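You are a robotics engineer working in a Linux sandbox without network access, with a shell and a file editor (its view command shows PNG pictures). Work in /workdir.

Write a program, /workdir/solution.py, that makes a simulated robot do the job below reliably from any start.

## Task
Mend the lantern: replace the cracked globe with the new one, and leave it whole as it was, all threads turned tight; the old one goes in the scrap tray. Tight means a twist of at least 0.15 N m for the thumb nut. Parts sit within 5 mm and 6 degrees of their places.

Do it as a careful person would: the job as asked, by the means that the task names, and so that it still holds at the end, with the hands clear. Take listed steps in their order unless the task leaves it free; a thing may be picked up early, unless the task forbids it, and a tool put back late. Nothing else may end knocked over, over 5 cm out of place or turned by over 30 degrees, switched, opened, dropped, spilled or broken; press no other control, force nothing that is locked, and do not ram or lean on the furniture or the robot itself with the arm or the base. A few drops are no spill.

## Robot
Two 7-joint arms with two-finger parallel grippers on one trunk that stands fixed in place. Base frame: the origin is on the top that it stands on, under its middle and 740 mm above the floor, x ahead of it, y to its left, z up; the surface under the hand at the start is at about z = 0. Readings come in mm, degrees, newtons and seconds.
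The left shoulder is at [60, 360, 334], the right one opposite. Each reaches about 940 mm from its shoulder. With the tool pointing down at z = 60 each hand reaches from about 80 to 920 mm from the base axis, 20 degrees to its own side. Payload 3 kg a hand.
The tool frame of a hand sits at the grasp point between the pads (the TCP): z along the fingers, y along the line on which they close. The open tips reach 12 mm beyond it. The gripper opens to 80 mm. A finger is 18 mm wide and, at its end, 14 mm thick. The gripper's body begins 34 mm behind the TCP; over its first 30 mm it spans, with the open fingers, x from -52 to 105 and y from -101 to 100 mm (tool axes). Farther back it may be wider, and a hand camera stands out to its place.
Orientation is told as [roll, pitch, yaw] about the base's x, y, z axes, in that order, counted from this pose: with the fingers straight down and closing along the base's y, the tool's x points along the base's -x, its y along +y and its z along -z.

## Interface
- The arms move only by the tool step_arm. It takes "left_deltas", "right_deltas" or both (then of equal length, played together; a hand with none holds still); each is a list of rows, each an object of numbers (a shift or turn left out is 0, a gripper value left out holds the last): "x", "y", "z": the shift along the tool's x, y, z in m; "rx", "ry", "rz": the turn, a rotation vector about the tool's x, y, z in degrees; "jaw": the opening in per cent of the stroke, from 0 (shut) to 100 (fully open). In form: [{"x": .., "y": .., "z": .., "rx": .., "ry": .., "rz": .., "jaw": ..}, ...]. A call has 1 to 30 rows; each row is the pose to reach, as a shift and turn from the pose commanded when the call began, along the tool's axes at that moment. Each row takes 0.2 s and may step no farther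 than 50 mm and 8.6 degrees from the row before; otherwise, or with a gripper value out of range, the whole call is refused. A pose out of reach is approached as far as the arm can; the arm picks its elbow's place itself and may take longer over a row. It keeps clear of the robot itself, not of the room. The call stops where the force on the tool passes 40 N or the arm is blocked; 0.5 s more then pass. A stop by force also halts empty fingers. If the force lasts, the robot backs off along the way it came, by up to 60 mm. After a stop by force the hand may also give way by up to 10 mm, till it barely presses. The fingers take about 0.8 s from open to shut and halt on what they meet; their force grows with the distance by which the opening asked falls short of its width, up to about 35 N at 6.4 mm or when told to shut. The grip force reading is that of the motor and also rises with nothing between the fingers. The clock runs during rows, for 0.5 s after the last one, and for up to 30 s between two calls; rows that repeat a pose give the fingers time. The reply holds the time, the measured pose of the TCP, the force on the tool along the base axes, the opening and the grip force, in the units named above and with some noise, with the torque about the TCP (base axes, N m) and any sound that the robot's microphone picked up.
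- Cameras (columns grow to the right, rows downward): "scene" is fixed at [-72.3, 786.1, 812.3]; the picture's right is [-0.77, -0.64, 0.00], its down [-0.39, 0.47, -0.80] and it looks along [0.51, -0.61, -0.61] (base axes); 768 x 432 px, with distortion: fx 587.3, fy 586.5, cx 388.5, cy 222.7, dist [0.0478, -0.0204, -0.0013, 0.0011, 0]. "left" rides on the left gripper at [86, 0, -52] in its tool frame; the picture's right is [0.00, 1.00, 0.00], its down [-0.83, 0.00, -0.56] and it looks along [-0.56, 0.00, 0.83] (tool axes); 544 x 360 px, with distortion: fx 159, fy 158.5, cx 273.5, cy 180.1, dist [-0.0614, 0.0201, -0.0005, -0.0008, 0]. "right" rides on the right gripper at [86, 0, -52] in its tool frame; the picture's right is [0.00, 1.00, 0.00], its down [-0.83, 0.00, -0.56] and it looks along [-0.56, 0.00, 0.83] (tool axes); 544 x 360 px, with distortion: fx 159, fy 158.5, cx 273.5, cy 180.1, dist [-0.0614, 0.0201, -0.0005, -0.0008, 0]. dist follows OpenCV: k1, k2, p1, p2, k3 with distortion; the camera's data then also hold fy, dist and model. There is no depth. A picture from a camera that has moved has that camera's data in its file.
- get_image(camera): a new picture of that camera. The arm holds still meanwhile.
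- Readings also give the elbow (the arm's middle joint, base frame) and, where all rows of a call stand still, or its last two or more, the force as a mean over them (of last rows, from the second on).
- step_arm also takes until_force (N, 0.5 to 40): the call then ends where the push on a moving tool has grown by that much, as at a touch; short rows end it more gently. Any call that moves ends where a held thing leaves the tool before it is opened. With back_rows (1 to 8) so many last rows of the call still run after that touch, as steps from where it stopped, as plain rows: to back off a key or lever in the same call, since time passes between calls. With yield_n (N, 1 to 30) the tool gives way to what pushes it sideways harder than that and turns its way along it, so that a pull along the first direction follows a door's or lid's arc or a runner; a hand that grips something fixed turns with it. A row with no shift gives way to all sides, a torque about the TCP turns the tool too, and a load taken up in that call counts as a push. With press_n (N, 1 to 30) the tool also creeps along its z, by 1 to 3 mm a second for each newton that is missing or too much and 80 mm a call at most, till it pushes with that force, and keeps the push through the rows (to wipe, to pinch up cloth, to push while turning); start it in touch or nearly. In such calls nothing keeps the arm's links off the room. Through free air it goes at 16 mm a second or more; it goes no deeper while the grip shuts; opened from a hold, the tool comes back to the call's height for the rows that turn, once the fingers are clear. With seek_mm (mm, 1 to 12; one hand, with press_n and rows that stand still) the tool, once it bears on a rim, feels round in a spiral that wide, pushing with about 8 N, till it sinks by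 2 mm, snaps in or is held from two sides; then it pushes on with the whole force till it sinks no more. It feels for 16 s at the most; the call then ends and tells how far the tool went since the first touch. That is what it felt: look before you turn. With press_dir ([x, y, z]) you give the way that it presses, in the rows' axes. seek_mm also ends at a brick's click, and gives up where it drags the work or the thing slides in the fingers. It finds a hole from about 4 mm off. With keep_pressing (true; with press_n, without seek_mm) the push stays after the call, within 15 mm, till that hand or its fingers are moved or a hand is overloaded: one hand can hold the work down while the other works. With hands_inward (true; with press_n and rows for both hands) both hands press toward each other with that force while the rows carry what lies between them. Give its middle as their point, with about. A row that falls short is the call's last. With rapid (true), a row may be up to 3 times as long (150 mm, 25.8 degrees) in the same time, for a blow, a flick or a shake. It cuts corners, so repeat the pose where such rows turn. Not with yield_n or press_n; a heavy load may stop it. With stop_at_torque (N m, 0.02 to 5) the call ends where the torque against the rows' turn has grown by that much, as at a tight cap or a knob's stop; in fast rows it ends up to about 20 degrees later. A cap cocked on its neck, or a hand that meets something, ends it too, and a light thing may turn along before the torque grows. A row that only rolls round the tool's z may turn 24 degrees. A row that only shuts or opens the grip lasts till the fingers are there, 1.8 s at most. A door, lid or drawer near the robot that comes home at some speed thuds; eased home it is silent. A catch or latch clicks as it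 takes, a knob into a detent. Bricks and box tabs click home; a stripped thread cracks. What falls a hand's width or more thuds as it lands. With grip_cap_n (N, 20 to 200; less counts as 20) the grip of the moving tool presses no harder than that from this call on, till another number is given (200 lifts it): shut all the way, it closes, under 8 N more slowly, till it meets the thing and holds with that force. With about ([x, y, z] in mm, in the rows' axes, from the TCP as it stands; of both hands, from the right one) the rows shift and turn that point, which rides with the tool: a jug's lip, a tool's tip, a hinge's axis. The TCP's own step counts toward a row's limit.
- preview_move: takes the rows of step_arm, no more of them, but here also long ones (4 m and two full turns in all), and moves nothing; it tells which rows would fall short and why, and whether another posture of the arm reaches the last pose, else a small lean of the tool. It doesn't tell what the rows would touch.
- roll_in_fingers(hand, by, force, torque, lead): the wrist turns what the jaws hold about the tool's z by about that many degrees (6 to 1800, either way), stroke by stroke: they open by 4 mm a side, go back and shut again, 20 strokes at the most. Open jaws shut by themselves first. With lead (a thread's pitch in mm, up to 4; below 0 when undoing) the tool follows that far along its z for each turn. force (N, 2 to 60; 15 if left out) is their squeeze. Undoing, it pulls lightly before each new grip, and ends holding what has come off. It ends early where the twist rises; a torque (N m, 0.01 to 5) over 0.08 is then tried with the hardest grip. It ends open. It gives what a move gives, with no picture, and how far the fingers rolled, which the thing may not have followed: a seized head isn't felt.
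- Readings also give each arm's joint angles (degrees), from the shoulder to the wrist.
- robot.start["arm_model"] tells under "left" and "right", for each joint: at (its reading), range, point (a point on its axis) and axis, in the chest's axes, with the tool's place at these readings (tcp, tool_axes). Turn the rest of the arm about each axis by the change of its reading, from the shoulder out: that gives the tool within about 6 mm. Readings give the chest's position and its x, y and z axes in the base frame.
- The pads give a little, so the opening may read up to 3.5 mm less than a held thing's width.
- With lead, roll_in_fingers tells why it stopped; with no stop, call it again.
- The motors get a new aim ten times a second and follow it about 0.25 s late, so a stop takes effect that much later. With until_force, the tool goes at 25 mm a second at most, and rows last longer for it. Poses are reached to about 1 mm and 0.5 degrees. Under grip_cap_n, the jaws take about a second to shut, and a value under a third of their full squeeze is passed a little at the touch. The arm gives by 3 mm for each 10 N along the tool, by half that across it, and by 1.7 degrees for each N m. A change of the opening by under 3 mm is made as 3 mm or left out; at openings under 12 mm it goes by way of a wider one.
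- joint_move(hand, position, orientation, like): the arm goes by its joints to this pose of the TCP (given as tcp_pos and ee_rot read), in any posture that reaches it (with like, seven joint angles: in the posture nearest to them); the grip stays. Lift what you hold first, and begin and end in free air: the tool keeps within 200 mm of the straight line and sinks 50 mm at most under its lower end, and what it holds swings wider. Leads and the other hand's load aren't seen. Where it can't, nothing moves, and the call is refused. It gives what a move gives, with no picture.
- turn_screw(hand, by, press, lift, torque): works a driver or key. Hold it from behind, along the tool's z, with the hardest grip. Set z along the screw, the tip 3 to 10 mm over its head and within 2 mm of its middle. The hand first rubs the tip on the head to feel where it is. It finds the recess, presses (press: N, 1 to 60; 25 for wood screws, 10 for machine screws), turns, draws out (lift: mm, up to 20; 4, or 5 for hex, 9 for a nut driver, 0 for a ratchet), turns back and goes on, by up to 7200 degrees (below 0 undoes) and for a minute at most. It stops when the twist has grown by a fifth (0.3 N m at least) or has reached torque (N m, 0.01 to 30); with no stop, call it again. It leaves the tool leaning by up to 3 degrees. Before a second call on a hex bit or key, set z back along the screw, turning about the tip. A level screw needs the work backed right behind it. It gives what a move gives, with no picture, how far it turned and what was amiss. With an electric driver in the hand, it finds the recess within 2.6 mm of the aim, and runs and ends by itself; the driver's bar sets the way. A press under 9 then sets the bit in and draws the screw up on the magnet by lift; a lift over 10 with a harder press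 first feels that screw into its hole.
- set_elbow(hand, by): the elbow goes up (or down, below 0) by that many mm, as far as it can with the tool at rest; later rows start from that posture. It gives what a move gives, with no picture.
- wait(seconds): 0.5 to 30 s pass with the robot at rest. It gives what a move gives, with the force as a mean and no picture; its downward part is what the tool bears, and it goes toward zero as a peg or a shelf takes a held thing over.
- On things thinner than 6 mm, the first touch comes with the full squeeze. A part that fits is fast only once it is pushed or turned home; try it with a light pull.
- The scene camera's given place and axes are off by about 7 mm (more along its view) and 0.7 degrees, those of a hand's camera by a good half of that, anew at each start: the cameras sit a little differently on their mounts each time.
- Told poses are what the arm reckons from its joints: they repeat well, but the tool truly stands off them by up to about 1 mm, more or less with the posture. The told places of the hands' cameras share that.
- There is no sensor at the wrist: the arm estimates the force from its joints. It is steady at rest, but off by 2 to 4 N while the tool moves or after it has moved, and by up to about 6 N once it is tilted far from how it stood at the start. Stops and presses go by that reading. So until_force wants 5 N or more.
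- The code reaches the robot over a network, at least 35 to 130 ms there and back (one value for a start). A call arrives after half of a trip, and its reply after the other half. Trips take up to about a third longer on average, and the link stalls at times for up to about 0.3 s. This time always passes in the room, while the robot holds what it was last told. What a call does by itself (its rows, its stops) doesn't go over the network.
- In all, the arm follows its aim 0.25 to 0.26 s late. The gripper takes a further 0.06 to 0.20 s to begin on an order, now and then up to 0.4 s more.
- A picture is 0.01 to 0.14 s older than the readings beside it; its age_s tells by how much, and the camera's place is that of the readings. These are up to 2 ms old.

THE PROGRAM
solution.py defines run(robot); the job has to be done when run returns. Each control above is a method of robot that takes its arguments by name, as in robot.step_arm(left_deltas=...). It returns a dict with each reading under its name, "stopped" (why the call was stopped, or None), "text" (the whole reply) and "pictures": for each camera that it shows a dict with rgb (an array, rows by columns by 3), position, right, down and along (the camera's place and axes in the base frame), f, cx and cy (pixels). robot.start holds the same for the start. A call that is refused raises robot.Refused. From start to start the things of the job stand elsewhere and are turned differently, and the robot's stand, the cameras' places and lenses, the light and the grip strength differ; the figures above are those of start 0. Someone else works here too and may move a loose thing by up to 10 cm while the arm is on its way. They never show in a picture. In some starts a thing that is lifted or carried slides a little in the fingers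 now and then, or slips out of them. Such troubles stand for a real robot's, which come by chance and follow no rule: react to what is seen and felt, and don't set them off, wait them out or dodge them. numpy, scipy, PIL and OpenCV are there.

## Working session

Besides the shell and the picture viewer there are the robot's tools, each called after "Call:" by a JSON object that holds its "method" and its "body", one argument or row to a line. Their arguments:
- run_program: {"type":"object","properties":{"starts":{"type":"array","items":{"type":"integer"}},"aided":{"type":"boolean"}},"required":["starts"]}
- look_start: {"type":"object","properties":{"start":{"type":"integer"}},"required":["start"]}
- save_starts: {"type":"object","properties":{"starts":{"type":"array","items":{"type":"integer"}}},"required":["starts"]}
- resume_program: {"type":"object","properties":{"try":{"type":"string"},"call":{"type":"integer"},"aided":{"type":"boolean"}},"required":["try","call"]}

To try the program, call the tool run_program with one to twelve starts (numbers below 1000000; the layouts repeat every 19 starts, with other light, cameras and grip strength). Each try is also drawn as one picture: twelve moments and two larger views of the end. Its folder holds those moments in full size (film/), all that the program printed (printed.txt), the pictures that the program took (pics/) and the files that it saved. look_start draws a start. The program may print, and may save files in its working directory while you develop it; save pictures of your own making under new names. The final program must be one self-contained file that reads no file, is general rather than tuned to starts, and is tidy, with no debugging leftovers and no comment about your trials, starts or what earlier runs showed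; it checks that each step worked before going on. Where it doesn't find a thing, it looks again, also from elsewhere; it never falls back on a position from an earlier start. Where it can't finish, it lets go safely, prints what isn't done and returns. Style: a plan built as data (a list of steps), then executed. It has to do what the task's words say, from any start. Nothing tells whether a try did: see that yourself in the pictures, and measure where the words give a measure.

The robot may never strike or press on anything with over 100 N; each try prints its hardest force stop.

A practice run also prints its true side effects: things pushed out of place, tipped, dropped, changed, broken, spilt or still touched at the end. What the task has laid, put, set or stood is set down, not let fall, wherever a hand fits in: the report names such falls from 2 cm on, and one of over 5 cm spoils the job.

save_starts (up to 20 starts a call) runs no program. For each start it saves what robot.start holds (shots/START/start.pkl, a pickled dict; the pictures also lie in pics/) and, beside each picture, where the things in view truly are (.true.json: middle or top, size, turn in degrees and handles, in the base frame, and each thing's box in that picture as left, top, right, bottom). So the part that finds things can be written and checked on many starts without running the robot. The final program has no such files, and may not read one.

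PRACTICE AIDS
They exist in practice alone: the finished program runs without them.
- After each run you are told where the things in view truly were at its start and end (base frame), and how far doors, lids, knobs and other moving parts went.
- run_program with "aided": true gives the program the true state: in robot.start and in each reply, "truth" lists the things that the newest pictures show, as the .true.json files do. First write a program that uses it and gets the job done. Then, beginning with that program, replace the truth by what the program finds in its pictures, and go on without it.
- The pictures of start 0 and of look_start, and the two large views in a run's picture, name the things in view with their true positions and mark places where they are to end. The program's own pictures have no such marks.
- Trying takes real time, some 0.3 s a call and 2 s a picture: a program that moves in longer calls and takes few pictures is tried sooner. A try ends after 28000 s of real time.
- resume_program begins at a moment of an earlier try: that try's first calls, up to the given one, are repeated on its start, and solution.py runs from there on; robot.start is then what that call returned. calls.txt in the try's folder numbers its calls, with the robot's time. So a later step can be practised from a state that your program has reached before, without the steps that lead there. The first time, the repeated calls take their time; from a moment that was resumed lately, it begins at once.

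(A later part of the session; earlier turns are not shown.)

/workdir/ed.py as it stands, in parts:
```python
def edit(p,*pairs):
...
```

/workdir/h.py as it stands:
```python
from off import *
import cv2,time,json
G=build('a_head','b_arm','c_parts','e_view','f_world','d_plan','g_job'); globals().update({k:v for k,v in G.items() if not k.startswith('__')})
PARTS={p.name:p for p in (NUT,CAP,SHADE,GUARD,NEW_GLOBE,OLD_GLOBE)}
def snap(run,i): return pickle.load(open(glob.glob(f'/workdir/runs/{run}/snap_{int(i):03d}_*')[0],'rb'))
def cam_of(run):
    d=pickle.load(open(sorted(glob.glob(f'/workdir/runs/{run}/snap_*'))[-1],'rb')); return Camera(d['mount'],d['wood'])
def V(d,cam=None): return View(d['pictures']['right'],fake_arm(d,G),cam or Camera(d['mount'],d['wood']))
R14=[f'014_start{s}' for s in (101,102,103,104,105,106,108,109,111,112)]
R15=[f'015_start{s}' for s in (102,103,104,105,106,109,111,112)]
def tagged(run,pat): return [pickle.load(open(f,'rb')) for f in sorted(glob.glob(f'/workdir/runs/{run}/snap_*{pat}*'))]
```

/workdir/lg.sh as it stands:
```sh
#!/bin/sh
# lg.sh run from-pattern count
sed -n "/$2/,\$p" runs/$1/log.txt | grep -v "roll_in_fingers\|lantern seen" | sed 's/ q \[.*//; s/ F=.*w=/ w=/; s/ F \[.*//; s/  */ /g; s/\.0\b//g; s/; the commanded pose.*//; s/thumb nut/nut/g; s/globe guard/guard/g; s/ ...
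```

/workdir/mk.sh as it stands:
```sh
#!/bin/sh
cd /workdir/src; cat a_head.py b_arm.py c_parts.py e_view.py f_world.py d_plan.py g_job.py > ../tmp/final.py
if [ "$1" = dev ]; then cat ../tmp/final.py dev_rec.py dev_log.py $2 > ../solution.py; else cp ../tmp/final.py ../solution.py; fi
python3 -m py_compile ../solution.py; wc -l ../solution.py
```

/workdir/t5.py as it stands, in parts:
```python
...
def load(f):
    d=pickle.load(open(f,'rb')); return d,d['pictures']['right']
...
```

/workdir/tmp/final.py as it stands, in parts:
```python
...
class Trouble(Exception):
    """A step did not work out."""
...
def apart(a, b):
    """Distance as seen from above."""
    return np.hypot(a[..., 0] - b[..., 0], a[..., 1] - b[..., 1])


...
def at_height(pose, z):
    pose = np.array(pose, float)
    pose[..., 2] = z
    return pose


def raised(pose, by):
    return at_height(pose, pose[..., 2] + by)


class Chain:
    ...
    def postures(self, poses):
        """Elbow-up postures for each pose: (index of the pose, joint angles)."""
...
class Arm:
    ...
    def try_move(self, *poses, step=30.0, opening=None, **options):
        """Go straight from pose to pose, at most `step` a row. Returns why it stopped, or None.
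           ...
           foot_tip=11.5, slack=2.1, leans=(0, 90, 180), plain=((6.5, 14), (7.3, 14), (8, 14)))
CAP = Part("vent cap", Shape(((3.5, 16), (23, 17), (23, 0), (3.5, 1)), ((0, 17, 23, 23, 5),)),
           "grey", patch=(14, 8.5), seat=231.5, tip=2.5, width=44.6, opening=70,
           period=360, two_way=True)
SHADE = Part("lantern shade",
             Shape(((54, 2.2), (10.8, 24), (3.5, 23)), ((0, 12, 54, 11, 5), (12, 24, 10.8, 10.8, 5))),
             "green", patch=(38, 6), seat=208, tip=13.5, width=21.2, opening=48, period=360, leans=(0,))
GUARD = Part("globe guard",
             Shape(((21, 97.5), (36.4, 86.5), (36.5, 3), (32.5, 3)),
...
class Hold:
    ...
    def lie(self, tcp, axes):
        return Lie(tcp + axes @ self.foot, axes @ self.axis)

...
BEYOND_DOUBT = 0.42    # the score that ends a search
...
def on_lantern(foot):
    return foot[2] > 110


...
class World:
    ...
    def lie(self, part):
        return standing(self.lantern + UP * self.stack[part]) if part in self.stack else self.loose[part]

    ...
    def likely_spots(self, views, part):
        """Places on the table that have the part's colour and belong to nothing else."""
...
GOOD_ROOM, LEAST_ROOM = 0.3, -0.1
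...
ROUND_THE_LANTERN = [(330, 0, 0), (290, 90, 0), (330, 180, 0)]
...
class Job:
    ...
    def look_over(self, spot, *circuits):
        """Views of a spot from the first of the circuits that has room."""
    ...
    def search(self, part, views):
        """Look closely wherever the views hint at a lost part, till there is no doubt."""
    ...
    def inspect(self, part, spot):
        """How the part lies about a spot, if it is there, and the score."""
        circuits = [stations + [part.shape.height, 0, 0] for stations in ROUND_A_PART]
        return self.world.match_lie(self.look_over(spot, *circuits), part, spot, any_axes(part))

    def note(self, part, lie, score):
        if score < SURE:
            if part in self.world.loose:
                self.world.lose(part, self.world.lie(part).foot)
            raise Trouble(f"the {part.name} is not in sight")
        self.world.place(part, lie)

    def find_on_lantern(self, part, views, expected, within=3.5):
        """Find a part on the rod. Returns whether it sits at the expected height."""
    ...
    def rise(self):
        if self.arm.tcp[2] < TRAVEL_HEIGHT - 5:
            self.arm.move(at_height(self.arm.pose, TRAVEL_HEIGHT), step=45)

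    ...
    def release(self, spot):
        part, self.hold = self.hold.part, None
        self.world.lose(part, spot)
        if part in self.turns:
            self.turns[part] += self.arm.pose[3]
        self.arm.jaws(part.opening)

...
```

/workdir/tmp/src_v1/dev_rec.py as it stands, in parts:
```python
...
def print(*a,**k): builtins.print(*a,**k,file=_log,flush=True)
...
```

```bash
cd /workdir; ./lg.sh 016_start3 '.' 70 220
```

```text
move the left arm out of the way
find the lantern, the new globe and the scrap tray
 mount [-0.6 1. 4.6 -0.2 -0.1 -0.2] [371.4 126.4 0. ] true c=[372, 127, 255] tilt 0
 spots new globe [[395, -20], [445, -15], [100, -530], [-5, 230], [415, -65]] true c=[416, -21, 41] tilt 0
 [26|10] lie new globe near [395. -20.] c=[416.5 -21.4 41. ] lean 0 az 0 score 0.53 true c=[416, -21, 41] tilt 0
unscrew the nut and set it aside
 [29] reach [371.4 126.4 262.7 330. 0. ] room 1.00
 [33|13] rod nut [371.7 126.3] h 248.1 score 0.55 true c=[372, 127, 255] tilt 0
 [35|14] rod nut [371.7 126.5] h 248.3 score 0.59 true c=[372, 127, 255] tilt 0
 [44] carry to [260. -20. 0.] room -0.11 az 101->11 tilt -0->0 level 0
 trouble: there is no room to carry the nut
 [44] carry to [260. -20. 0.] room -0.11 az 101->11 tilt -0->0 level 0
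 trouble: there is no room to carry the nut
 [44] carry to [260. -20. 0.] room -0.11 az 101->11 tilt -0->0 level 0
 trouble: there is no room to carry the nut
 [44] carry to [260. -20. 0.] room -0.11 az 101->11 tilt -0->0 level 0
 trouble: there is no room to carry the nut
 [44] carry to [260. -20. 0.] room -0.11 az 101->11 tilt -0->0 level 0
 trouble: there is no room to carry the nut
GAVE UP unscrew the nut and set it aside true c=[372, 127, 268] tilt 1
 [44] carry to [260. -20. 0.] room -0.11 az 101->11 tilt -0->0 level 0
lift off the cap
 [49] reach [371.7 126.5 246. 330. 0. ] room 1.00
 [53|17] rod cap [371.9 126.5] h 231.4 score 0.45 true c=[372, 127, 240] tilt 0
 [55|18] rod cap [371.8 126.5] h 231.4 score 0.42 true c=[372, 127, 240] tilt 0
 [61] carry to [555. -85. 0.] room 1.00 az -30->-60 tilt 0->0 level 0
 trouble: the cap does not come free
 [83|26] rod cap [369.9 125.1] h 231.3 score 0.47 true c=[371, 126, 240] tilt 0
 [86] reach [369.9 125.1 246. 330. 0. ] room 1.00
 [90|29] rod cap [370.4 125.3] h 231.4 score 0.45 true c=[371, 126, 240] tilt 0
 [92|30] rod cap [370.7 125.2] h 231.3 score 0.42 true c=[371, 126, 240] tilt 0
 [94] carry to [555. -85. 0.] room 1.00 az -30->-60 tilt -0->0 level 0
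 trouble: the cap does not come free
 [116|38] rod cap [370.6 124.8] h 231.4 score 0.46 true c=[370, 125, 240] tilt 0
 [119] reach [370.6 124.8 246. 330. 0. ] room 1.00
 [123|41] rod cap [370.6 124.7] h 231.5 score 0.47 true c=[370, 125, 240] tilt 0
 [125|42] rod cap [370.6 124.8] h 231.5 score 0.41 true c=[370, 125, 240] tilt 0
 [128] carry to [555. -85. 0.] room 1.00 az -30->-60 tilt -0->0 level 0
 trouble: the cap does not come free
 [150|50] rod cap [370.4 124.4] h 231.5 score 0.46 true c=[370, 125, 240] tilt 0
 [153] reach [370.4 124.4 246. 330. 0. ] room 1.00
 [157|53] rod cap [370.5 124.4] h 231.6 score 0.47 true c=[370, 125, 240] tilt 0
 [159|54] rod cap [370.5 124.6] h 231.7 score 0.42 true c=[370, 125, 240] tilt 0
 [163] carry to [555. -85. 0.] room 1.00 az -30->-60 tilt 0->0 level 0
 trouble: the cap does not come free
 [185|62] rod cap [369.8 124. ] h 231.6 score 0.45 true c=[369, 125, 240] tilt 0
 [188] reach [369.8 124. 246. 330. 0. ] room 1.00
 [192|65] rod cap [369.9 124.1] h 231.6 score 0.43 true c=[369, 125, 240] tilt 0
 [194|66] rod cap [369.9 124. ] h 231.5 score 0.43 true c=[369, 125, 240] tilt 0
 [198] carry to [555. -85. 0.] room 1.00 az -30->-60 tilt 0->0 level 0
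 trouble: the cap does not come free
GAVE UP lift off the cap true c=[369, 124, 240] tilt 0
lift off the shade
 [205] reach [369.9 124. 233.5 330. 0. ] room 1.00
 [209|69] rod shade [369.8 123.7] h 207.8 score 0.43 true c=[370, 124, 220] tilt 0
 [211|70] rod shade [369.9 123.6] h 208.2 score 0.39 true c=[370, 124, 220] tilt 0
 trouble: the fingers did not close on the shade
 [233|78] rod shade [370. 123.5] h 208.1 score 0.49 true c=[370, 124, 220] tilt 0
 [236] reach [370. 123.5 233.5 300. 0. ] room 1.00
 [240|81] rod shade [370. 123.4] h 207.9 score 0.46 true c=[370, 124, 220] tilt 0
 [242|82] rod shade [370. 123.5] h 208.1 score 0.40 true c=[370, 124, 220] tilt 0
 trouble: the fingers did not close on the shade
 [264|90] rod shade [369.9 123.4] h 208 score 0.49 true c=[370, 124, 220] tilt 0
 [267] reach [369.9 123.4 233.5 45. 0. ] room 0.67
 [271|93] rod shade [369.8 123.4] h 207.9 score 0.43 true c=[370, 124, 220] tilt 0
 [273|94] rod shade [369.9 123.7] h 207.9 score 0.35 true c=[370, 124, 220] tilt 0
 trouble: the fingers did not close on the shade
 [295|102] rod shade [369.9 123.5] h 207.9 score 0.48 true c=[370, 124, 220] tilt 0
 [298] reach [369.9 123.5 233.5 15. 0. ] room 0.68
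 [302|105] rod shade [369.9 123.5] h 207.9 score 0.44 true c=[370, 124, 220] tilt 0
```

```bash
cd /workdir; ./lg.sh 016_start7 'unscrew' 60 200 | grep -v "rod "; ls runs/016_start7 | head -60 | tr '\n' ' '
```

```text
unscrew the nut and set it aside
 [29] reach [339.1 176.8 262.7 300. 0. ] room 1.00
 [44] carry to [165. 115. 0.] room -0.04 az 100->70 tilt 0->0 level 0
 [46] t=253.9 step_arm p=[187.6, 122.6, 132.3] w=29.6 ['heard: thud']
 FORCED DROP at [187.6 122.6 132.3 73.7 -0.2]
 trouble: forced
 spots nut [[210, 130], [-40, 205]] true c=[211, 132, 7] tilt 0
 trouble: the nut is not in sight
 spots nut [[210, 130], [220, 155]] true c=[211, 132, 7] tilt 0
 trouble: the nut is not in sight
 spots nut [[210, 130]] true c=[211, 132, 7] tilt 0
 trouble: the nut is not in sight
 spots nut [[210, 130]] true c=[211, 132, 7] tilt 0
 trouble: the nut is not in sight
GAVE UP unscrew the nut and set it aside true c=[211, 132, 7] tilt 0
lift off the cap
 [96] reach [339.1 176.7 246. 300. 0. ] room 1.00
 [108] carry to [405. -15. 0.] room 1.00 az -60->-120 tilt -0->0 level 0
 [110] t=356.4 step_arm p=[365.8, 100.3, 291.8] w=50.4 ['heard: thud']
 FORCED DROP at [365.8 100.3 291.8 -83.9 -0.3]
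 trouble: forced
 spots cap [[325, 105], [730, 405], [730, 445], [325, 65], [290, 85]] true c=[318, 92, 9] tilt 0
 [131|46] lie cap near [325. 105.] c=[318.2 91.3 8.5] lean 0 az 0 score 0.72 true c=[318, 92, 9] tilt 0
 [134] reach [318.2 91.3 17.2 285. -25. ] room 0.23
 [138|49] lie cap near [318.2 91.3] c=[318.5 91.3 8.5] lean 0 az 0 score 0.62 true c=[318, 92, 9] tilt 0
 [140|50] lie cap near [318.5 91.3] c=[318.2 91.4 8.5] lean 0 az 0 score 0.57 true c=[318, 92, 9] tilt 0
 [142] carry to [585. -55. 0.] room 1.00 az -75->-45 tilt -25->-25 level -25
 [145] down [585. -55. 0.] True high 0.1
 [155|54] lie cap near [585. -55.] c=[584.6 -55.6 8.4] lean 0 az 0 score 0.73 true c=[585, -55, 9] tilt 0
 [155] reach [584.6 -55.6 14.4 195. 0. ] room 1.00
 [160|56] lie cap near [584.6 -55.6] c=[584.7 -55.6 8.5] lean 0 az 0 score 0.65 true c=[585, -55, 9] tilt 0
 [162|57] lie cap near [584.7 -55.6] c=[606.8 -79.8 8.5] lean 0 az 0 score 0.20 true c=[629, -85, 9] tilt 0
 trouble: the cap is not in sight
 spots cap [[670, -110], [225, -55], [260, -75], [260, 5], [225, -15]] true c=[668, -111, 9] tilt 0
 [181|65] lie cap near [ 670. -110.] c=[ 668.1 -111.6 8.5] lean 0 az 0 score 0.67 true c=[668, -111, 9] tilt 0
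 [184] reach [ 668.1 -111.6 14.5 165. 0. ] room 1.00
 [188|68] lie cap near [ 668.1 -111.6] c=[ 667.8 -111.5 8.5] lean 0 az 0 score 0.63 true c=[668, -111, 9] tilt 0
 [190|69] lie cap near [ 667.8 -111.5] c=[ 667.5 -111.6 8.5] lean 0 az 0 score 0.61 true c=[668, -111, 9] tilt 0
 [196] carry to [585. -55. 0.] room 1.00 az 165->165 tilt 0->0 level 0
 [199] down [585. -55. 0.] True high 0.3
 [202|71] lie cap near [585. -55.] c=[585.7 -55.5 8.5] lean 0 az 0 score 0.65 true c=[585, -55, 9] tilt 0
lift off the shade
 [205] reach [339.1 176.7 233.5 315. 0. ] room 1.00
 [217] carry to [390. 10. 0.] room 1.00 az -45->-15 tilt 0->0 level 0
 [221] down [390. 10. 0.] True high 0.9
 [224|77] lie shade near [390. 10.] c=[389.2 10.1 12. ] lean 0 az 0 score 0.77 true c=[389, 11, 12] tilt 0
lift off the guard
 [227] reach [333.9 175.3 219. 15. 65. ] room 1.00
 [239] carry to [ 595. -275. 0.] room 1.00 az 15->-45 tilt 65->65 level 65
 FORCED DROP at [ 592.8 -270.5 143.6 -44.8 65.2]
 trouble: forced
 spots guard [[595, -270], [720, 180], [715, 240], [710, 300], [705, 360]] true c=[585, -256, 49] tilt 0
calls.txt film film.png log.txt pics printed.txt snap_000_attempt-look_round.pkl snap_001_attempt-look_round.pkl snap_002_attempt-look_round.pkl snap_003_attempt-look_round.pkl snap_004_attempt-look_round.pkl snap_005_calibrate-look_over.pkl snap_006_calibrate-look_over.pkl snap_007_calibrate-look_over.pkl snap_008_inspect-look_over.pkl snap_009_inspect-look_over.pkl snap_010_inspect-look_over.pkl snap_011_bring-glance.pkl snap_012__reach2-reach.pkl snap_013_reach-find_again.pkl snap_014_reach-find_again.pkl snap_015_attempt-look_round.pkl snap_016_attempt-look_round.pkl snap_017_attempt-look_round.pkl snap_018_attempt-look_round.pkl snap_019_attempt-look_round.pkl snap_020_attempt-look_round.pkl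 snap_021_attempt-look_round.pkl snap_022_attempt-look_round.pkl snap_023_attempt-look_round.pkl snap_024_attempt-look_round.pkl snap_025_attempt-look_round.pkl snap_026_attempt-look_round.pkl snap_027_attempt-look_round.pkl snap_028_attempt-look_round.pkl snap_029_attempt-look_round.pkl snap_030_attempt-look_round.pkl snap_031_attempt-look_round.pkl snap_032_attempt-look_round.pkl snap_033_attempt-look_round.pkl snap_034_attempt-look_round.pkl snap_035_bring-glance.pkl snap_036__reach2-reach.pkl snap_037_reach-find_again.pkl snap_038_reach-find_again.pkl snap_039_attempt-look_round.pkl snap_040_attempt-look_round.pkl snap_041_attempt-look_round.pkl snap_042_attempt-look_round.pkl snap_043_attempt-look_round.pkl snap_044_inspect-look_over.pkl snap_045_inspect-look_over.pkl snap_046_inspect-look_over.pkl snap_047_bring-glance.pkl snap_048__reach2-reach.pkl snap_049_reach-find_again.pkl snap_050_reach-find_again.pkl snap_051__watch2-watch_hold.pkl snap_052_inspect-look_over.pkl snap_053_inspect-look_over.pkl 
```

```bash
cd /workdir; cat show.py; cat off.py; cat ed.py
```

```text
"""show.py cols scale run:idx[:l,t,r,b] ..."""
from off import *
import cv2
cols,sc=int(sys.argv[1]),float(sys.argv[2]); ims=[]
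for a in sys.argv[3:]:
    run,idx,*c=a.split(':')
    for i in idx.split(','):
        d=pickle.load(open(glob.glob(f'/workdir/runs/{run}/snap_{int(i):03d}_*')[0],'rb')); im=d['pictures']['right']['rgb']
        if c: l,t,r,b=map(int,c[0].split(',')); im=im[t:b,l:r]
        im=cv2.resize(im,None,fx=sc,fy=sc,interpolation=cv2.INTER_CUBIC); cv2.putText(im,f"{run[4:]} {i} {d['tag']}",(3,14),0,0.45,(255,0,255),1); ims.append(im)
sheet(ims,cols)
import pickle,glob,sys,os
import numpy as np
from types import SimpleNamespace as NS
np.set_printoptions(precision=2,suppress=True,linewidth=200)
def build(*names):
    src=''.join(open(f'/workdir/src/{n}.py').read() for n in names)
    import types; m=types.ModuleType('sol'); sys.modules['sol']=m; exec(compile(src,'sol','exec'),m.__dict__); return m.__dict__
def fake_arm(d,G):
    a=G['Arm'].__new__(G['Arm']); a.hand='right'; a.reply=d; return a
def snaps(run,pat): return [pickle.load(open(f,'rb')) for f in sorted(glob.glob(f'/workdir/runs/{run}/snap_*{pat}*.pkl'))]
def truth(d,n):
    for t in d['truth']:
        if t['name']==n: return t
def draw(G,view,match=None,x=None,crop=(172,90,372,310),sc=4,mask=False,txt=''):
    import cv2
    im=view.picture['rgb'].copy()
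    if mask: im=(im*(0.6+0.4*view.open[...,None])).astype(np.uint8)
    l,t,r,b=crop; im=cv2.resize(im[t:b,l:r],None,fx=sc,fy=sc,interpolation=cv2.INTER_CUBIC)
    if match is not None:
        for v,p,n in match.trace(x[None]):
            if v is view:
                for u in p[0]: cv2.circle(im,(int(round((u[0]-l+.5)*sc-.5)),int(round((u[1]-t+.5)*sc-.5))),1,(0,255,255),-1)
    cv2.putText(im,txt,(3,14),0,0.5,(255,0,255),1)
    return im
def sheet(ims,cols,out='/workdir/tmp/m.png'):
    import cv2
    h=max(i.shape[0] for i in ims); w=max(i.shape[1] for i in ims)
    W=np.zeros((h*((len(ims)+cols-1)//cols),w*cols,3),np.uint8)
    for k,i in enumerate(ims): W[(k//cols)*h:(k//cols)*h+i.shape[0],(k%cols)*w:(k%cols)*w+i.shape[1]]=i
    cv2.imwrite(out,W[...,::-1])
def edit(p,*pairs):
    p='/workdir/src/'+p+'.py'; s=open(p).read()
    for a,b in pairs:
        if isinstance(a,tuple):
            i=s.index(a[0]); j=s.index(a[1],i) if a[1] else len(s); s=s[:i]+b+s[j:]
        else:
            assert s.count(a)==1,(p,a,s.count(a)); s=s.replace(a,b)
    open(p,'w').write(s)
```

```bash
cd /workdir; for s in 0 1 2 4 5 6 7 8 9; do echo "== $s"; grep -h "FORCED\|GAVE\|trouble\|^[a-z]" runs/016_start$s/log.txt | grep -v "forced\|^move\|^find" | sed 's/thumb nut/nut/; s/globe guard/guard/; s/lantern shade/shade/; s/vent cap/cap/; s/  */ /g; s/ yaw.*//; s/trouble: the/!/; s/FORCED DROP at/DROP/' | uniq -c | sed 's/^ *1 //; s/^ *//' | tr '\n' ';' | cut -c1-1500; echo; done
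```

```text
== 0
unscrew the nut and set it aside;DROP [473.9 57.2 133.3 69. 0.2];lift off the cap;DROP [326.4 192.6 290.7 179.9 -0.2];4  ! cap is not in sight;GAVE UP lift off the cap true c=[409.0, 201.0, 240.0] tilt 0;lift off the shade;trouble: something is in the way to the shade;4  ! fingers did not close on the shade;GAVE UP lift off the shade true c=[409.0, 201.0, 220.0] tilt 0;lift off the guard;! lantern is not in sight;! guard is not in sight;3  !re is no room for the arm;GAVE UP lift off the guard true c=[409.0, 201.0, 167.0] tilt 0;put the cracked globe into the scrap tray;! lantern is not in sight;! cracked globe is not in sight;! new globe is not where it was;2  !re is no room for the arm;GAVE UP put the cracked globe into the scrap tray true c=[408.0, 201.0, 159.0] tilt 0;clock 1321.5 cpu 211;

== 1
unscrew the nut and set it aside;lift off the cap;DROP [475.8 9.8 80.6 -58.5 0.2];lift off the shade;lift off the guard;DROP [474.3 -50.5 282.2 -30.6 65.1];put the cracked globe into the scrap tray;fit the new globe;! new globe is not in sight;put the guard back;DROP [397.4 124.6 378. -9.8 64.9];put the shade back;put the cap back;DROP [408.6 132. 291.2 -27. 0.1];set the nut on its thread;trouble: it slipped out of the fingers;turn the nut tight;look the work over;mended;clock 1212.4 cpu 91;

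== 2
unscrew the nut and set it aside;DROP [191. 65. 54.2 -15.2 0.1];lift off the cap;DROP [482.7 75.8 244.4 -35.4 -0.1];lift off the shade;DROP [439.5 1.7 232.1 -36.3 0. ];! shade is not in sight;2  trouble: something is in the way to the shade;! shade is not in sight;GAVE UP lift off the shade true c=[320.0, -137.0, 12.0] tilt 180;lift off the guard;DROP [ 398.5 -118.9 140.1 134.9 65.3];put the cracked globe into the scrap tray;fit the new globe;! new globe is not where it was;put the guard back;4  ! fingers did not close on the guard;DROP [355.3 9.2 353.9 -8.2 64.6];GAVE UP put the guard back true c=[273.0, 77.0, 49.0] tilt 180;put the cap back;DROP [411.4 126.1 290.8 -48.6 0.2];!re is nothing under the cap;! right arm did not get there: stopped in row 13 (right hand): the force on the tool passed its limit at 40 N (the readings are from after the stop); the commanded pose is now the measured one;2  ! right arm did not get there: stopped in row 4 (right hand): the force on the tool passed its limit at 40 N (the readings are from after the stop); the commanded pose is now the measured one;GAVE UP put the cap back true c=[370.0, 46.0, 58.0] tilt 180;look the work over;ended;clock 1235.5 cpu 142;

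== 4
unscrew the nut and set it aside;DROP [234.7 150.3 172.2 64.5 0.2];! nut does not stand;! nut is not in sight;2  ! nut does not stand;GAVE UP unscrew the nut and set it aside true c=[218.0, 87.0, 13.0] tilt 90;lift off the cap;lift off the shade;lift off the guard;DROP [520.2 15.6 376.6 117. 65. ];put the cracked globe into the scrap tray;fit the new globe;put the guard back;put the shade back;DROP [318.3 164.9 276.1 -10.4 -0. ];put the cap back;look the work over;ended;clock 1810.6 cpu 311;

== 5
unscrew the nut and set it aside;lift off the cap;DROP [284.8 38.8 290.6 -72.4 -0.1];! cap is not in sight;! new globe is not where it was;lift off the shade;lift off the guard;DROP [315.8 -31.3 325. 146.2 65.3];put the cracked globe into the scrap tray;fit the new globe;put the guard back;DROP [301.9 -64.2 220.1 171. 64.8];! fingers did not close on the guard;3  ! guard is not in sight;GAVE UP put the guard back true c=[272.0, -134.0, 36.0] tilt 90;put the shade back;5  !re is nothing under the shade;GAVE UP put the shade back true c=[374.0, 105.0, 211.0] tilt 0;put the cap back;DROP [429.6 -10.2 243.8 -53.2 0.1];2  !re is nothing under the cap;trouble: something is in the way to the cap;!re is nothing under the cap;GAVE UP put the cap back true c=[373.0, 106.0, 230.0] tilt 0;look the work over;ended;clock 1715.7 cpu 175;

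== 6
unscrew the nut and set it aside;DROP [485. -45.4 54.5 40.5 -0.2];lift off the cap;DROP [459.9 -59.9 211.8 -66.7 -0.3];lift off the shade;lift off the guard;DROP [487.4 -91.7 378.2 117. 65.2];put the cracked globe into the scrap tray;! nut is not where it was;fit the new globe;put the guard back;DROP [487.5 -96.1 354.3 -57.8 64.6];! fingers did not close on the guard;! shade is not where it was;trouble: it slipped out of the fingers;put the shade back;put the cap back;DROP [506.5 42.9 185.7 -38.4 -0. ];trouble: it slipped out of the fingers;set the nut on its thread;DROP [391.5 84.2 291.1 -33.8 0. ];turn the nut tight;look the work over;mended;clock 1605.6 cpu 160;

== 7
unscrew the nut and set it aside;DROP [187.6 122.6 132.3 73.7 -0.2];4  ! nut is not in sight;GAVE UP unscrew the nut and set it aside true c=[211.0, 132.0, 7.0] tilt 0;lift off the cap;DROP [365.8 100.3 291.8 -83.9 -0.3];! cap is not in sight;lift off the shade;lift off the guard;DROP [ 592.8 -270.5 143.6 -44.8 65.2];put the cracked globe into the scrap tray;fit the new globe;put the guard back;DROP [ 560.8 -218.8 204.9 -23.2 64.8];put the shade back;DROP [ 339.4 175.4 302.1 -119.8 -0. ];4  ! shade is not in sight;GAVE UP put the shade back true c=[379.0, 115.0, 48.0] tilt 49;put the cap back;DROP [ 339.6 178. 290.1 -110.8 0. ];! cap is not in sight;3  !re is no room for the arm;GAVE UP put the cap back true c=[465.0, 95.0, 9.0] tilt 180;look the work over;ended;clock 1175.6 cpu 125;

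== 8
unscrew the nut and set it aside;DROP [335.3 44.3 54.4 30.8 0.1];lift off the cap;DROP [480.6 90. 132.9 -56. 0.1];lift off the shade;DROP [335.5 205.7 301.8 12. -0.1];4  trouble: something is in the way to the shade;GAVE UP lift off the shade true c=[168.0, 179.0, 12.0] tilt 180;lift off the guard;DROP [433.1 -15. 140.4 120. 65.4];4  !re is no room for the arm;GAVE UP lift off the guard true c=[59.0, -152.0, 37.0] tilt 90;put the cracked globe into the scrap tray;5  trouble: something is in the way under the cracked globe;GAVE UP put the cracked globe into the scrap tray true c=[590.0, 62.0, 41.0] tilt 0;clock 807.9 cpu 77;

== 9
unscrew the nut and set it aside;DROP [355.9 -50.7 173. -20. 0.4];lift off the cap;DROP [435.8 -70.7 55.2 -59.8 -0. ];lift off the shade;DROP [516.9 -4.2 144.9 -56.1 0.1];4  trouble: something is in the way to the shade;GAVE UP lift off the shade true c=[401.0, 225.0, 12.0] tilt 180;lift off the guard;DROP [532.7 -64.4 167.1 136.5 65.1];put the cracked globe into the scrap tray;fit the new globe;put the guard back;DROP [297.2 120.6 379.2 163.6 65.3];! guard is not in sight;put the cap back;DROP [428.3 -61.2 80.3 -43.9 0.1];4  !re is nothing under the cap;GAVE UP put the cap back true c=[290.0, 124.0, 231.0] tilt 0;look the work over;ended;clock 1579.6 cpu 280;
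```

```bash
cd /workdir; for r in runs/014_* runs/015_*; do echo "== $r $(grep -c 'slipped' $r/log.txt)"; grep -A6 "left the tool" $r/log.txt | grep -o "step_arm p=[^F]*\|true c=.*tilt [0-9]*\|spots [a-z ]*\|rod [a-z ]*" | uniq | tr '\n' ' ' | sed 's/step_arm/\n  /g; s/\.0\b//g' | cut -c1-170; echo; done
```

```text
== runs/014_start101 0

== runs/014_start102 1

   p=[471.7, -337, 136.6]  spots globe guard  true c=[469, -346, 49] tilt 0 

== runs/014_start103 3

   p=[389, -50.9, 145]  spots globe guard  true c=[388, -50, 49] tilt 0 
   p=[386.5, -51.6, 142.2]  spots globe guard  true c=[386, -50, 49] tilt 0 
   p=[391.4, 218.4, 335]  rod globe guard  true c=[389, 224, 167] tilt 0 

== runs/014_start104 1

   p=[445.1, -171.8, 149.7]  spots globe guard  true c=[405, -222, 37] tilt 90 spots globe guard  true c=[405, -222, 37] tilt 90 

== runs/014_start105 0

== runs/014_start106 1

   p=[310.1, 150.8, 109.7]  spots vent cap  true c=[305, 147, 9] tilt 0 true c=[307, 156, 9] tilt 0 

== runs/014_start108 0

== runs/014_start109 1

   p=[427, 117, 303.1]  spots thumb nut  true c=[318, 234, 12] tilt 90 

== runs/014_start111 0

== runs/014_start112 1

   p=[206.5, 127.1, 268.7]  rod globe guard  true c=[205, 131, 167] tilt 0 rod globe guard  true c=[205, 131, 167] tilt 0 

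== runs/015_start102 3

   p=[585.2, -56.1, 179.9]  spots vent cap  true c=[587, -54, 9] tilt 0 
   p=[586.2, -56, 37]  spots vent cap  true c=[578, -56, 9] tilt 0 
   p=[469.5, -330, 168.5]  spots globe guard  true c=[531, -310, 37] tilt 90 

== runs/015_start103 4

   p=[360.3, 102.4, 268.8]  spots vent cap  true c=[378, 84, 9] tilt 0 
   p=[506.6, -71.6, 162.2]  spots globe guard  true c=[584, -114, 37] tilt 90 spots globe guard  true c=[584, -114, 37] tilt 90 
   p=[395.9, -47.6, 127.6]  spots globe guard  true c=[390, -45, 49] tilt 0 
   p=[395.9, -42.4, 207.4]  spots globe guard  true c=[389, -66, 49] tilt 0 

== runs/015_start104 1

   p=[560.4, -154.4, 159.5]  spots globe guard  true c=[560, -154, 49] tilt 0 

== runs/015_start105 5

   p=[460, -265, 143.3]  spots globe guard  true c=[455, -264, 49] tilt 0 
   p=[456.3, -254.9, 126.4]  spots globe guard  true c=[337, -218, 37] tilt 90 
   p=[464, -266.7, 103.2]  spots globe guard  true c=[459, -265, 49] tilt 0 
   p=[454.6, -260.7, 129.9]  spots globe guard  true c=[457, -262, 49] tilt 0 
   p=[631.2, 50.3, 121.5]  spots globe guard  true c=[674, 15, 37] tilt 90 

== runs/015_start106 0

== runs/015_start109 1

   p=[503.4, 126.4, 114.3]  spots globe guard  true c=[499, 132, 49] tilt 0 

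== runs/015_start111 2

   p=[424.6, -255.3, 175.3]  spots globe guard  true c=[385, -335, 37] tilt 90 
   p=[429.4, -257.6, 121.4]  spots globe guard  true c=[431, -266, 49] tilt 0 

== runs/015_start112 1

   p=[555.7, -125.2, 206.9]  spots globe guard  true c=[705, -139, 49] tilt 180 spots globe guard  true c=[705, -139, 49] tilt 180 
```

```bash
cd /workdir; python3 - <<'E'
from ed import edit
edit('d_plan',("""                travel += np.abs(new - q).max(1)
                q = new
                room = np.minimum.reduce([room, (self.chain.margin(q) - 4) / 22 - 2 * (miss > 4), (q[:, 3] - 32) / 20,
""","""                travel += np.abs(new - q).max(1)
                margin = self.chain.margin(new, moving=np.abs(new - q) > 0.05, toward=new - q)
                q = new
                room = np.minimum.reduce([room, (margin - 4) / 22 - 2 * (miss > 4), (q[:, 3] - 32) / 20,
"""))
E
grep -n "margin" src/*.py | cut -c1-170; grep -n "range" runs/016_start3/calls.txt | head -2; python3 - <<'E'
from h import *
import pickle
st=pickle.load(open('shots/3/start.pkl','rb')) if os.path.exists('shots/3/start.pkl') else None
print(st['arm_model']['right']['range'], st['arm_model']['left']['range'])
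E
sed -n 36,46p runs/016_start3/calls.txt | cut -c1-220; grep -n "roll_in" runs/016_start3/log.txt | cut -c1-330 | head
```

```text
src/b_arm.py:112:        good = (miss < 0.5) & (self.margin(q) > 8) & (np.abs(q[:, 2]) < 85)
src/b_arm.py:117:    def margin(self, q):
src/d_plan.py:88:                margin = self.chain.margin(new, moving=np.abs(new - q) > 0.05, toward=new - q)
src/d_plan.py:90:                room = np.minimum.reduce([room, (margin - 4) / 22 - 2 * (miss > 4), (q[:, 3] - 32) / 20,
src/d_plan.py:99:        return q[(self.chain.margin(q).clip(max=25) * 8 - np.abs(q[:, 2]) - np.abs(q - now).max(1) / 3).argmax()]
src/f_world.py:58:def tray_outline(margin):
src/f_world.py:60:    half = np.array([75.0, 60.0, 0.0]) + [margin, margin, 0]
src/x_survey.py:6:        i,q=arm.chain.postures(np.array([P],float)); q=q[(arm.chain.margin(q).clip(0,30)-abs(q[:,2])*.3).argmax()]
[[-164.0, 164.0], [-99.0, 99.0], [-164.0, 164.0], [6.0, 174.0], [-164.0, 164.0], [-33.0, 179.0], [-209.0, 119.0]] [[-164.0, 164.0], [-99.0, 99.0], [-164.0, 164.0], [6.0, 174.0], [-164.0, 164.0], [-33.0, 179.0], [-209.0, 119.0]]
36 61.6 s step_arm
37 62.4 s step_arm
38 63.2 s step_arm
39 64.0 s step_arm
40 64.8 s step_arm
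41 139.3 s roll_in_fingers
42 211.7 s roll_in_fingers
43 242.2 s roll_in_fingers
44 243.0 s step_arm
45 246.2 s step_arm
46 247.2 s step_arm
10:      [41] t=139.3 roll_in_fingers p=[371.9, 127.8, 265.9] F=[-0.9, -0.2, -0.3] M=[0.08, -0.01, -0.33] w=37.8 ['fingers rolled: -1000.0', 'strokes: 7']
11:      [42] t=211.7 roll_in_fingers p=[371.7, 127.4, 269.5] F=[0.2, -0.3, 0.4] M=[0.29, 0.03, -0.1] w=37.8 ['fingers rolled: -900.0', 'strokes: 6']
12:      [43] t=242.2 roll_in_fingers p=[371.7, 128.2, 276.2] F=[1.1, -1.4, -2.3] M=[0.24, 0.05, -0.14] w=23.7 ['fingers rolled: -390.0', 'strokes: 3', 'stopped: it has come off its thread and is still held']
```

```bash
cd /workdir; python3 - <<'E'
from ed import edit
edit('d_plan',("""                margin = self.chain.margin(new, moving=np.abs(new - q) > 0.05, toward=new - q)
                q = new
""","""                q, margin = new, self.chain.margin_ahead(q, new)
"""))
edit('b_arm',("""    def spheres(self, q, opening):""","""    def margin_ahead(self, q, new):
        \"\"\"Degrees left to the limits that the joints move toward between two postures.\"\"\"
        left = np.where(new > q, self.range[:, 1] - new, new - self.range[:, 0])
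        return np.where(np.abs(new - q) > 0.3, left, 90).min(-1)

    def spheres(self, q, opening):"""))
edit('g_job',(("""    def search(self, part, views):""","""    def inspect(self"""),'''    def search(self, part, views):
        """Look closely wherever the views hint at a lost part, till there is no doubt."""
        world, last = self.world, self.world.lost[part]
        spots = world.likely_spots(views, part)
        if last is not None:
            spots.insert(0 if apart(last, world.lantern) < 80 else 2, world.lantern)
        found = [(None, 0.0)]
        for spot in spots:
            with suppress(Trouble):
                if spot is world.lantern:
                    return self.find_on_lantern(part, self.look_over(spot, ROUND_THE_LANTERN), part.seat)
                found.append(self.inspect(part, spot))
            if found[-1][1] > BEYOND_DOUBT:
                break
        self.note(part, *max(found, key=lambda item: item[1]))

'''),
("""        if route.room < LEAST_ROOM:
            raise Trouble(f"there is no room to carry the {part.name}")
        if on_lantern(lie.foot) and arm.try_move(route.way[0], step=5, until_force=12):
            arm.try_move(start, step=3, until_force=6)
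            self.release(lie.foot)
            raise Trouble(f"the {part.name} does not come free")
""","""        if route.room < LEAST_ROOM or on_lantern(lie.foot) and arm.try_move(route.way[0], step=5, until_force=12):
            arm.try_move(raised(start, -30), step=3, until_force=6)
            self.release(lie.foot)
            raise Trouble(f"the {part.name} cannot be taken away")
"""))
E
cat t21.py; cat t29.py
```

```text
from h import *
def world(s):
    T={t['name']:t for c in ('left','right','scene') for t in json.load(open(f'shots/{s}/pics/000_{c}.true.json'))['things']}
    w=World(); w.lantern=np.array([*T['thumb nut']['centre'][:2],0.]); w.tray=np.array([*T['scrap']['top'][:2],0.]); w.tray_yaw=T['scrap']['yaw']
    w.place(NEW_GLOBE,standing([*T['new globe']['centre'][:2],0]))
    t=T.get('leaflet',dict(centre=[650,480,0],yaw=90)); L=turned(CELLS-t['centre'],-t['yaw']); table=~((np.abs(L[...,0])<225)&(np.abs(L[...,1])<110))&(CELLS[...,0]>10)&(CELLS[...,0]<745)&(CELLS[...,1]>-470)
    for c,r in (((0,0,0),95),((50,-350,0),125),((50,350,0),125)): table&=apart(CELLS,np.array(c))>r
    w.free=CELL*ndimage.distance_transform_edt(np.pad(table,1))[1:-1,1:-1]; w.wall=745
    return w,Routes(Chain(pickle.load(open(f'shots/{s}/start.pkl','rb')),'right'),w)
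if __name__=='__main__':
  for s in map(int,sys.argv[1:]):
    w,R=world(s); t0=time.time(); turns=dict.fromkeys(w.stack,0.); out=[]
    c=R.circuit(w.lantern,ROUND_THE_LANTERN); c2=max(R.circuit(w.lie(NEW_GLOBE).foot,st+[82,0,0]).room for st in ROUND_A_PART)
    for part,kind in [(NUT,'p'),(CAP,'p'),(SHADE,'p'),(GUARD,'p'),(OLD_GLOBE,'t'),(NEW_GLOBE,'f'),(GUARD,'f'),(SHADE,'f'),(CAP,'f'),(NUT,'f')]:
        goals=R.parking(part) if kind=='p' else [w.tray+UP*4] if kind=='t' else [w.lantern+UP*part.seat]
        lie=w.lie(part); r=R.fetch(part,lie,goals,-turns[part] if part in turns else None)
        q=R.follow(r.posture[None],r.way[None,:3],part,working=True)[2][0]; w.drop(part)
        c3=R.carry(r.hold,q,r.way[2],goals,-turns[part] if part in turns else None); by=c3.way[4,3]-c3.way[0,3]
        if part in turns: turns[part]+=by
        w.place(part,standing(c3.goal)); out.append(f"{c3.room:.2f}"+(f" t{wrap(turns[part]):.0f}" if kind=='f' and part.period and abs(wrap(turns[part]))>1 else ''))
    print(s,w.lantern[:2].astype(int),f'{c.room:.1f} {c2:.1f}',' | '.join(out),f'{time.time()-t0:.0f}s',flush=True)
from t21 import *
rng=np.random.default_rng(int(sys.argv[1])); kind=sys.argv[2]
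def prepared(s,part):
    w,R=world(s)
    for p in (NUT,CAP,SHADE,GUARD):
        if p is part: break
        w.place(p,standing(R.parking(p)[0]))
    w.drop(part); return w,R
for n in range(int(sys.argv[3])):
    s=rng.integers(19); part=[NUT,CAP,GUARD][n%3]; w,R=prepared(s,part)
    for _ in range(1000):
        ax=[UP,-UP if 180 in part.leans else UP,heading(rng.uniform(0,360))][rng.choice(3,p=[.2,.2,.6])]; a=rng.uniform(0,360)
        lie0=resting(part,np.zeros(3),ax); mid=lie0.at(part.shape.height/2)*[1,1,0]
        pts=np.vstack([lie0.ring(r,h) for r,h in part.shape.circles])-mid
        if kind=='ring': c=w.lantern+heading(a)*(64.5-(pts@heading(a)).min())
        else: c=w.lantern+heading(a)*rng.uniform(70,450)
        P=pts+c
        if w.room_at(P).min()>0 and all(apart(P,np.array(p)).min()>p[2] and apart(c,np.array(p))>p[2]+10 for p in w.posts()): break
    lie=Lie(lie0.foot-mid+c+UP*w.surface(c)[2],ax); w.place(part,lie); t0=time.time()
    look=[round(R.circuit(c,st+[part.shape.height,0,0]).room,1) for st in ROUND_A_PART]
    r=R.rescue(part,lie)
    print(s,part.name[-5:],f'lean {lie.lean:.0f} rel {wrap(bearing(ax)-a):.0f}',c[:2].astype(int),f'd {apart(c,w.lantern):.0f} free {w.room_at(c):.0f} look {max(look)} room {r.room:.2f}',
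      '' if r.way is None else f'tilt {r.way[2,4]:.0f} azrel {wrap(r.way[2,3]-a-180):.0f} level {r.hold.level:.0f} land {r.hold.landing[0]:.0f}',f'{time.time()-t0:.0f}s',flush=True)
```

```bash
cd /workdir; python3 - <<'E'
from ed import edit
edit('g_job',("""            arm.try_move(raised(start, -30), step=3, until_force=6)
            self.release(lie.foot)
            raise Trouble(f"the {part.name} cannot be taken away")
""","""            self.lay_down()
            raise Trouble(f"the {part.name} cannot be taken away")
"""),
("""    def release(self, spot):""",'''    def lay_down(self):
        """Lower what is held onto whatever is under it, and let it go."""
        self.arm.try_move(at_height(self.arm.pose, 0), step=5, until_force=6)
        self.release(self.arm.tcp)

    def release(self, spot):'''),
("""                self.arm.try_move(at_height(self.arm.pose, 0), step=5, until_force=6)
                self.release(self.arm.tcp)
            self.rise()""","""                self.lay_down()
            self.rise()"""))
E
(python3 t21.py 0 1 2 3 4 5 6 7 8 9 > tmp/a.txt &  python3 t21.py 10 11 12 13 14 15 16 17 18 > tmp/b.txt; wait); cat tmp/a.txt tmp/b.txt; ./mk.sh
```

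```text
0 [409 201] 1.0 1.0 0.99 | 1.00 | 1.00 | 1.00 | 1.00 | 0.84 | 1.00 | 1.00 | 1.00 | 1.00 20s
1 [367 207] 1.0 1.0 1.00 | 1.00 | 1.00 | 1.00 | 1.00 | 1.00 | 1.00 | 1.00 | 1.00 | 1.00 19s
2 [295 213] 1.0 1.0 1.00 | 1.00 | 1.00 | 1.00 | 0.78 | 1.00 | 1.00 | 1.00 | 1.00 | 1.00 20s
3 [372 127] 1.0 1.0 1.00 | 0.27 | 0.34 | 0.99 | 1.00 | 1.00 | 1.00 | 0.57 | 1.00 | 1.00 19s
4 [410  89] 1.0 0.9 1.00 | 0.56 | 0.98 | 1.00 | 0.89 | 1.00 | 1.00 | 0.98 | 0.90 | 1.00 20s
5 [373 105] 1.0 1.0 0.80 | 1.00 | 0.51 | 1.00 | 1.00 | 1.00 | 1.00 | 0.79 | 1.00 | 1.00 20s
6 [381 106] 1.0 0.7 1.00 | 1.00 | 1.00 | 1.00 | 1.00 | 1.00 | 1.00 | 1.00 | 1.00 | 1.00 21s
7 [339 178] 1.0 1.0 1.00 | 1.00 | 1.00 | 1.00 | 1.00 | 1.00 | 1.00 | 1.00 | 1.00 | 1.00 19s
8 [390 220] 1.0 1.0 1.00 | 1.00 | 1.00 | 1.00 | 1.00 | 1.00 | 1.00 | 1.00 | 1.00 | 1.00 20s
9 [291 123] 1.0 0.7 1.00 | 0.85 | 1.00 | 1.00 | 0.51 | 1.00 | 1.00 | 1.00 | 1.00 | 1.00 20s
10 [315 210] 1.0 1.0 1.00 | 1.00 | 0.62 | 1.00 | 1.00 | 1.00 | 1.00 | 1.00 | 1.00 | 1.00 20s
11 [492 179] 1.0 0.8 1.00 | 1.00 | 1.00 | 1.00 | 0.82 | 1.00 | 1.00 | 1.00 | 1.00 | 1.00 18s
12 [220 215] 1.0 1.0 1.00 | 1.00 | 1.00 | 1.00 | 0.59 | 1.00 | 1.00 | 1.00 | 1.00 | 1.00 19s
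13 [460 137] 1.0 1.0 1.00 | 1.00 | 0.98 | 1.00 | 1.00 | 1.00 | 1.00 | 1.00 | 1.00 | 1.00 20s
14 [286 169] 1.0 1.0 1.00 | 0.72 | 1.00 | 1.00 | 0.35 | 1.00 | 1.00 | 1.00 | 0.80 | 1.00 21s
15 [231 177] 1.0 1.0 1.00 | 1.00 | 1.00 | 1.00 | 0.95 | 1.00 | 1.00 | 1.00 | 1.00 | 1.00 19s
16 [493  17] 1.0 1.0 1.00 | 0.91 | 1.00 | 0.88 | 1.00 | 1.00 | 1.00 | 1.00 | 1.00 | 1.00 21s
17 [206 127] 1.0 0.6 1.00 | 0.92 | 0.89 | 1.00 | 1.00 | 0.99 | 1.00 | 0.89 | 1.00 | 1.00 21s
18 [329 107] 1.0 1.0 1.00 | 0.87 | 1.00 | 1.00 | 0.53 | 1.00 | 1.00 | 1.00 | 1.00 | 1.00 19s
1451 ../solution.py
```

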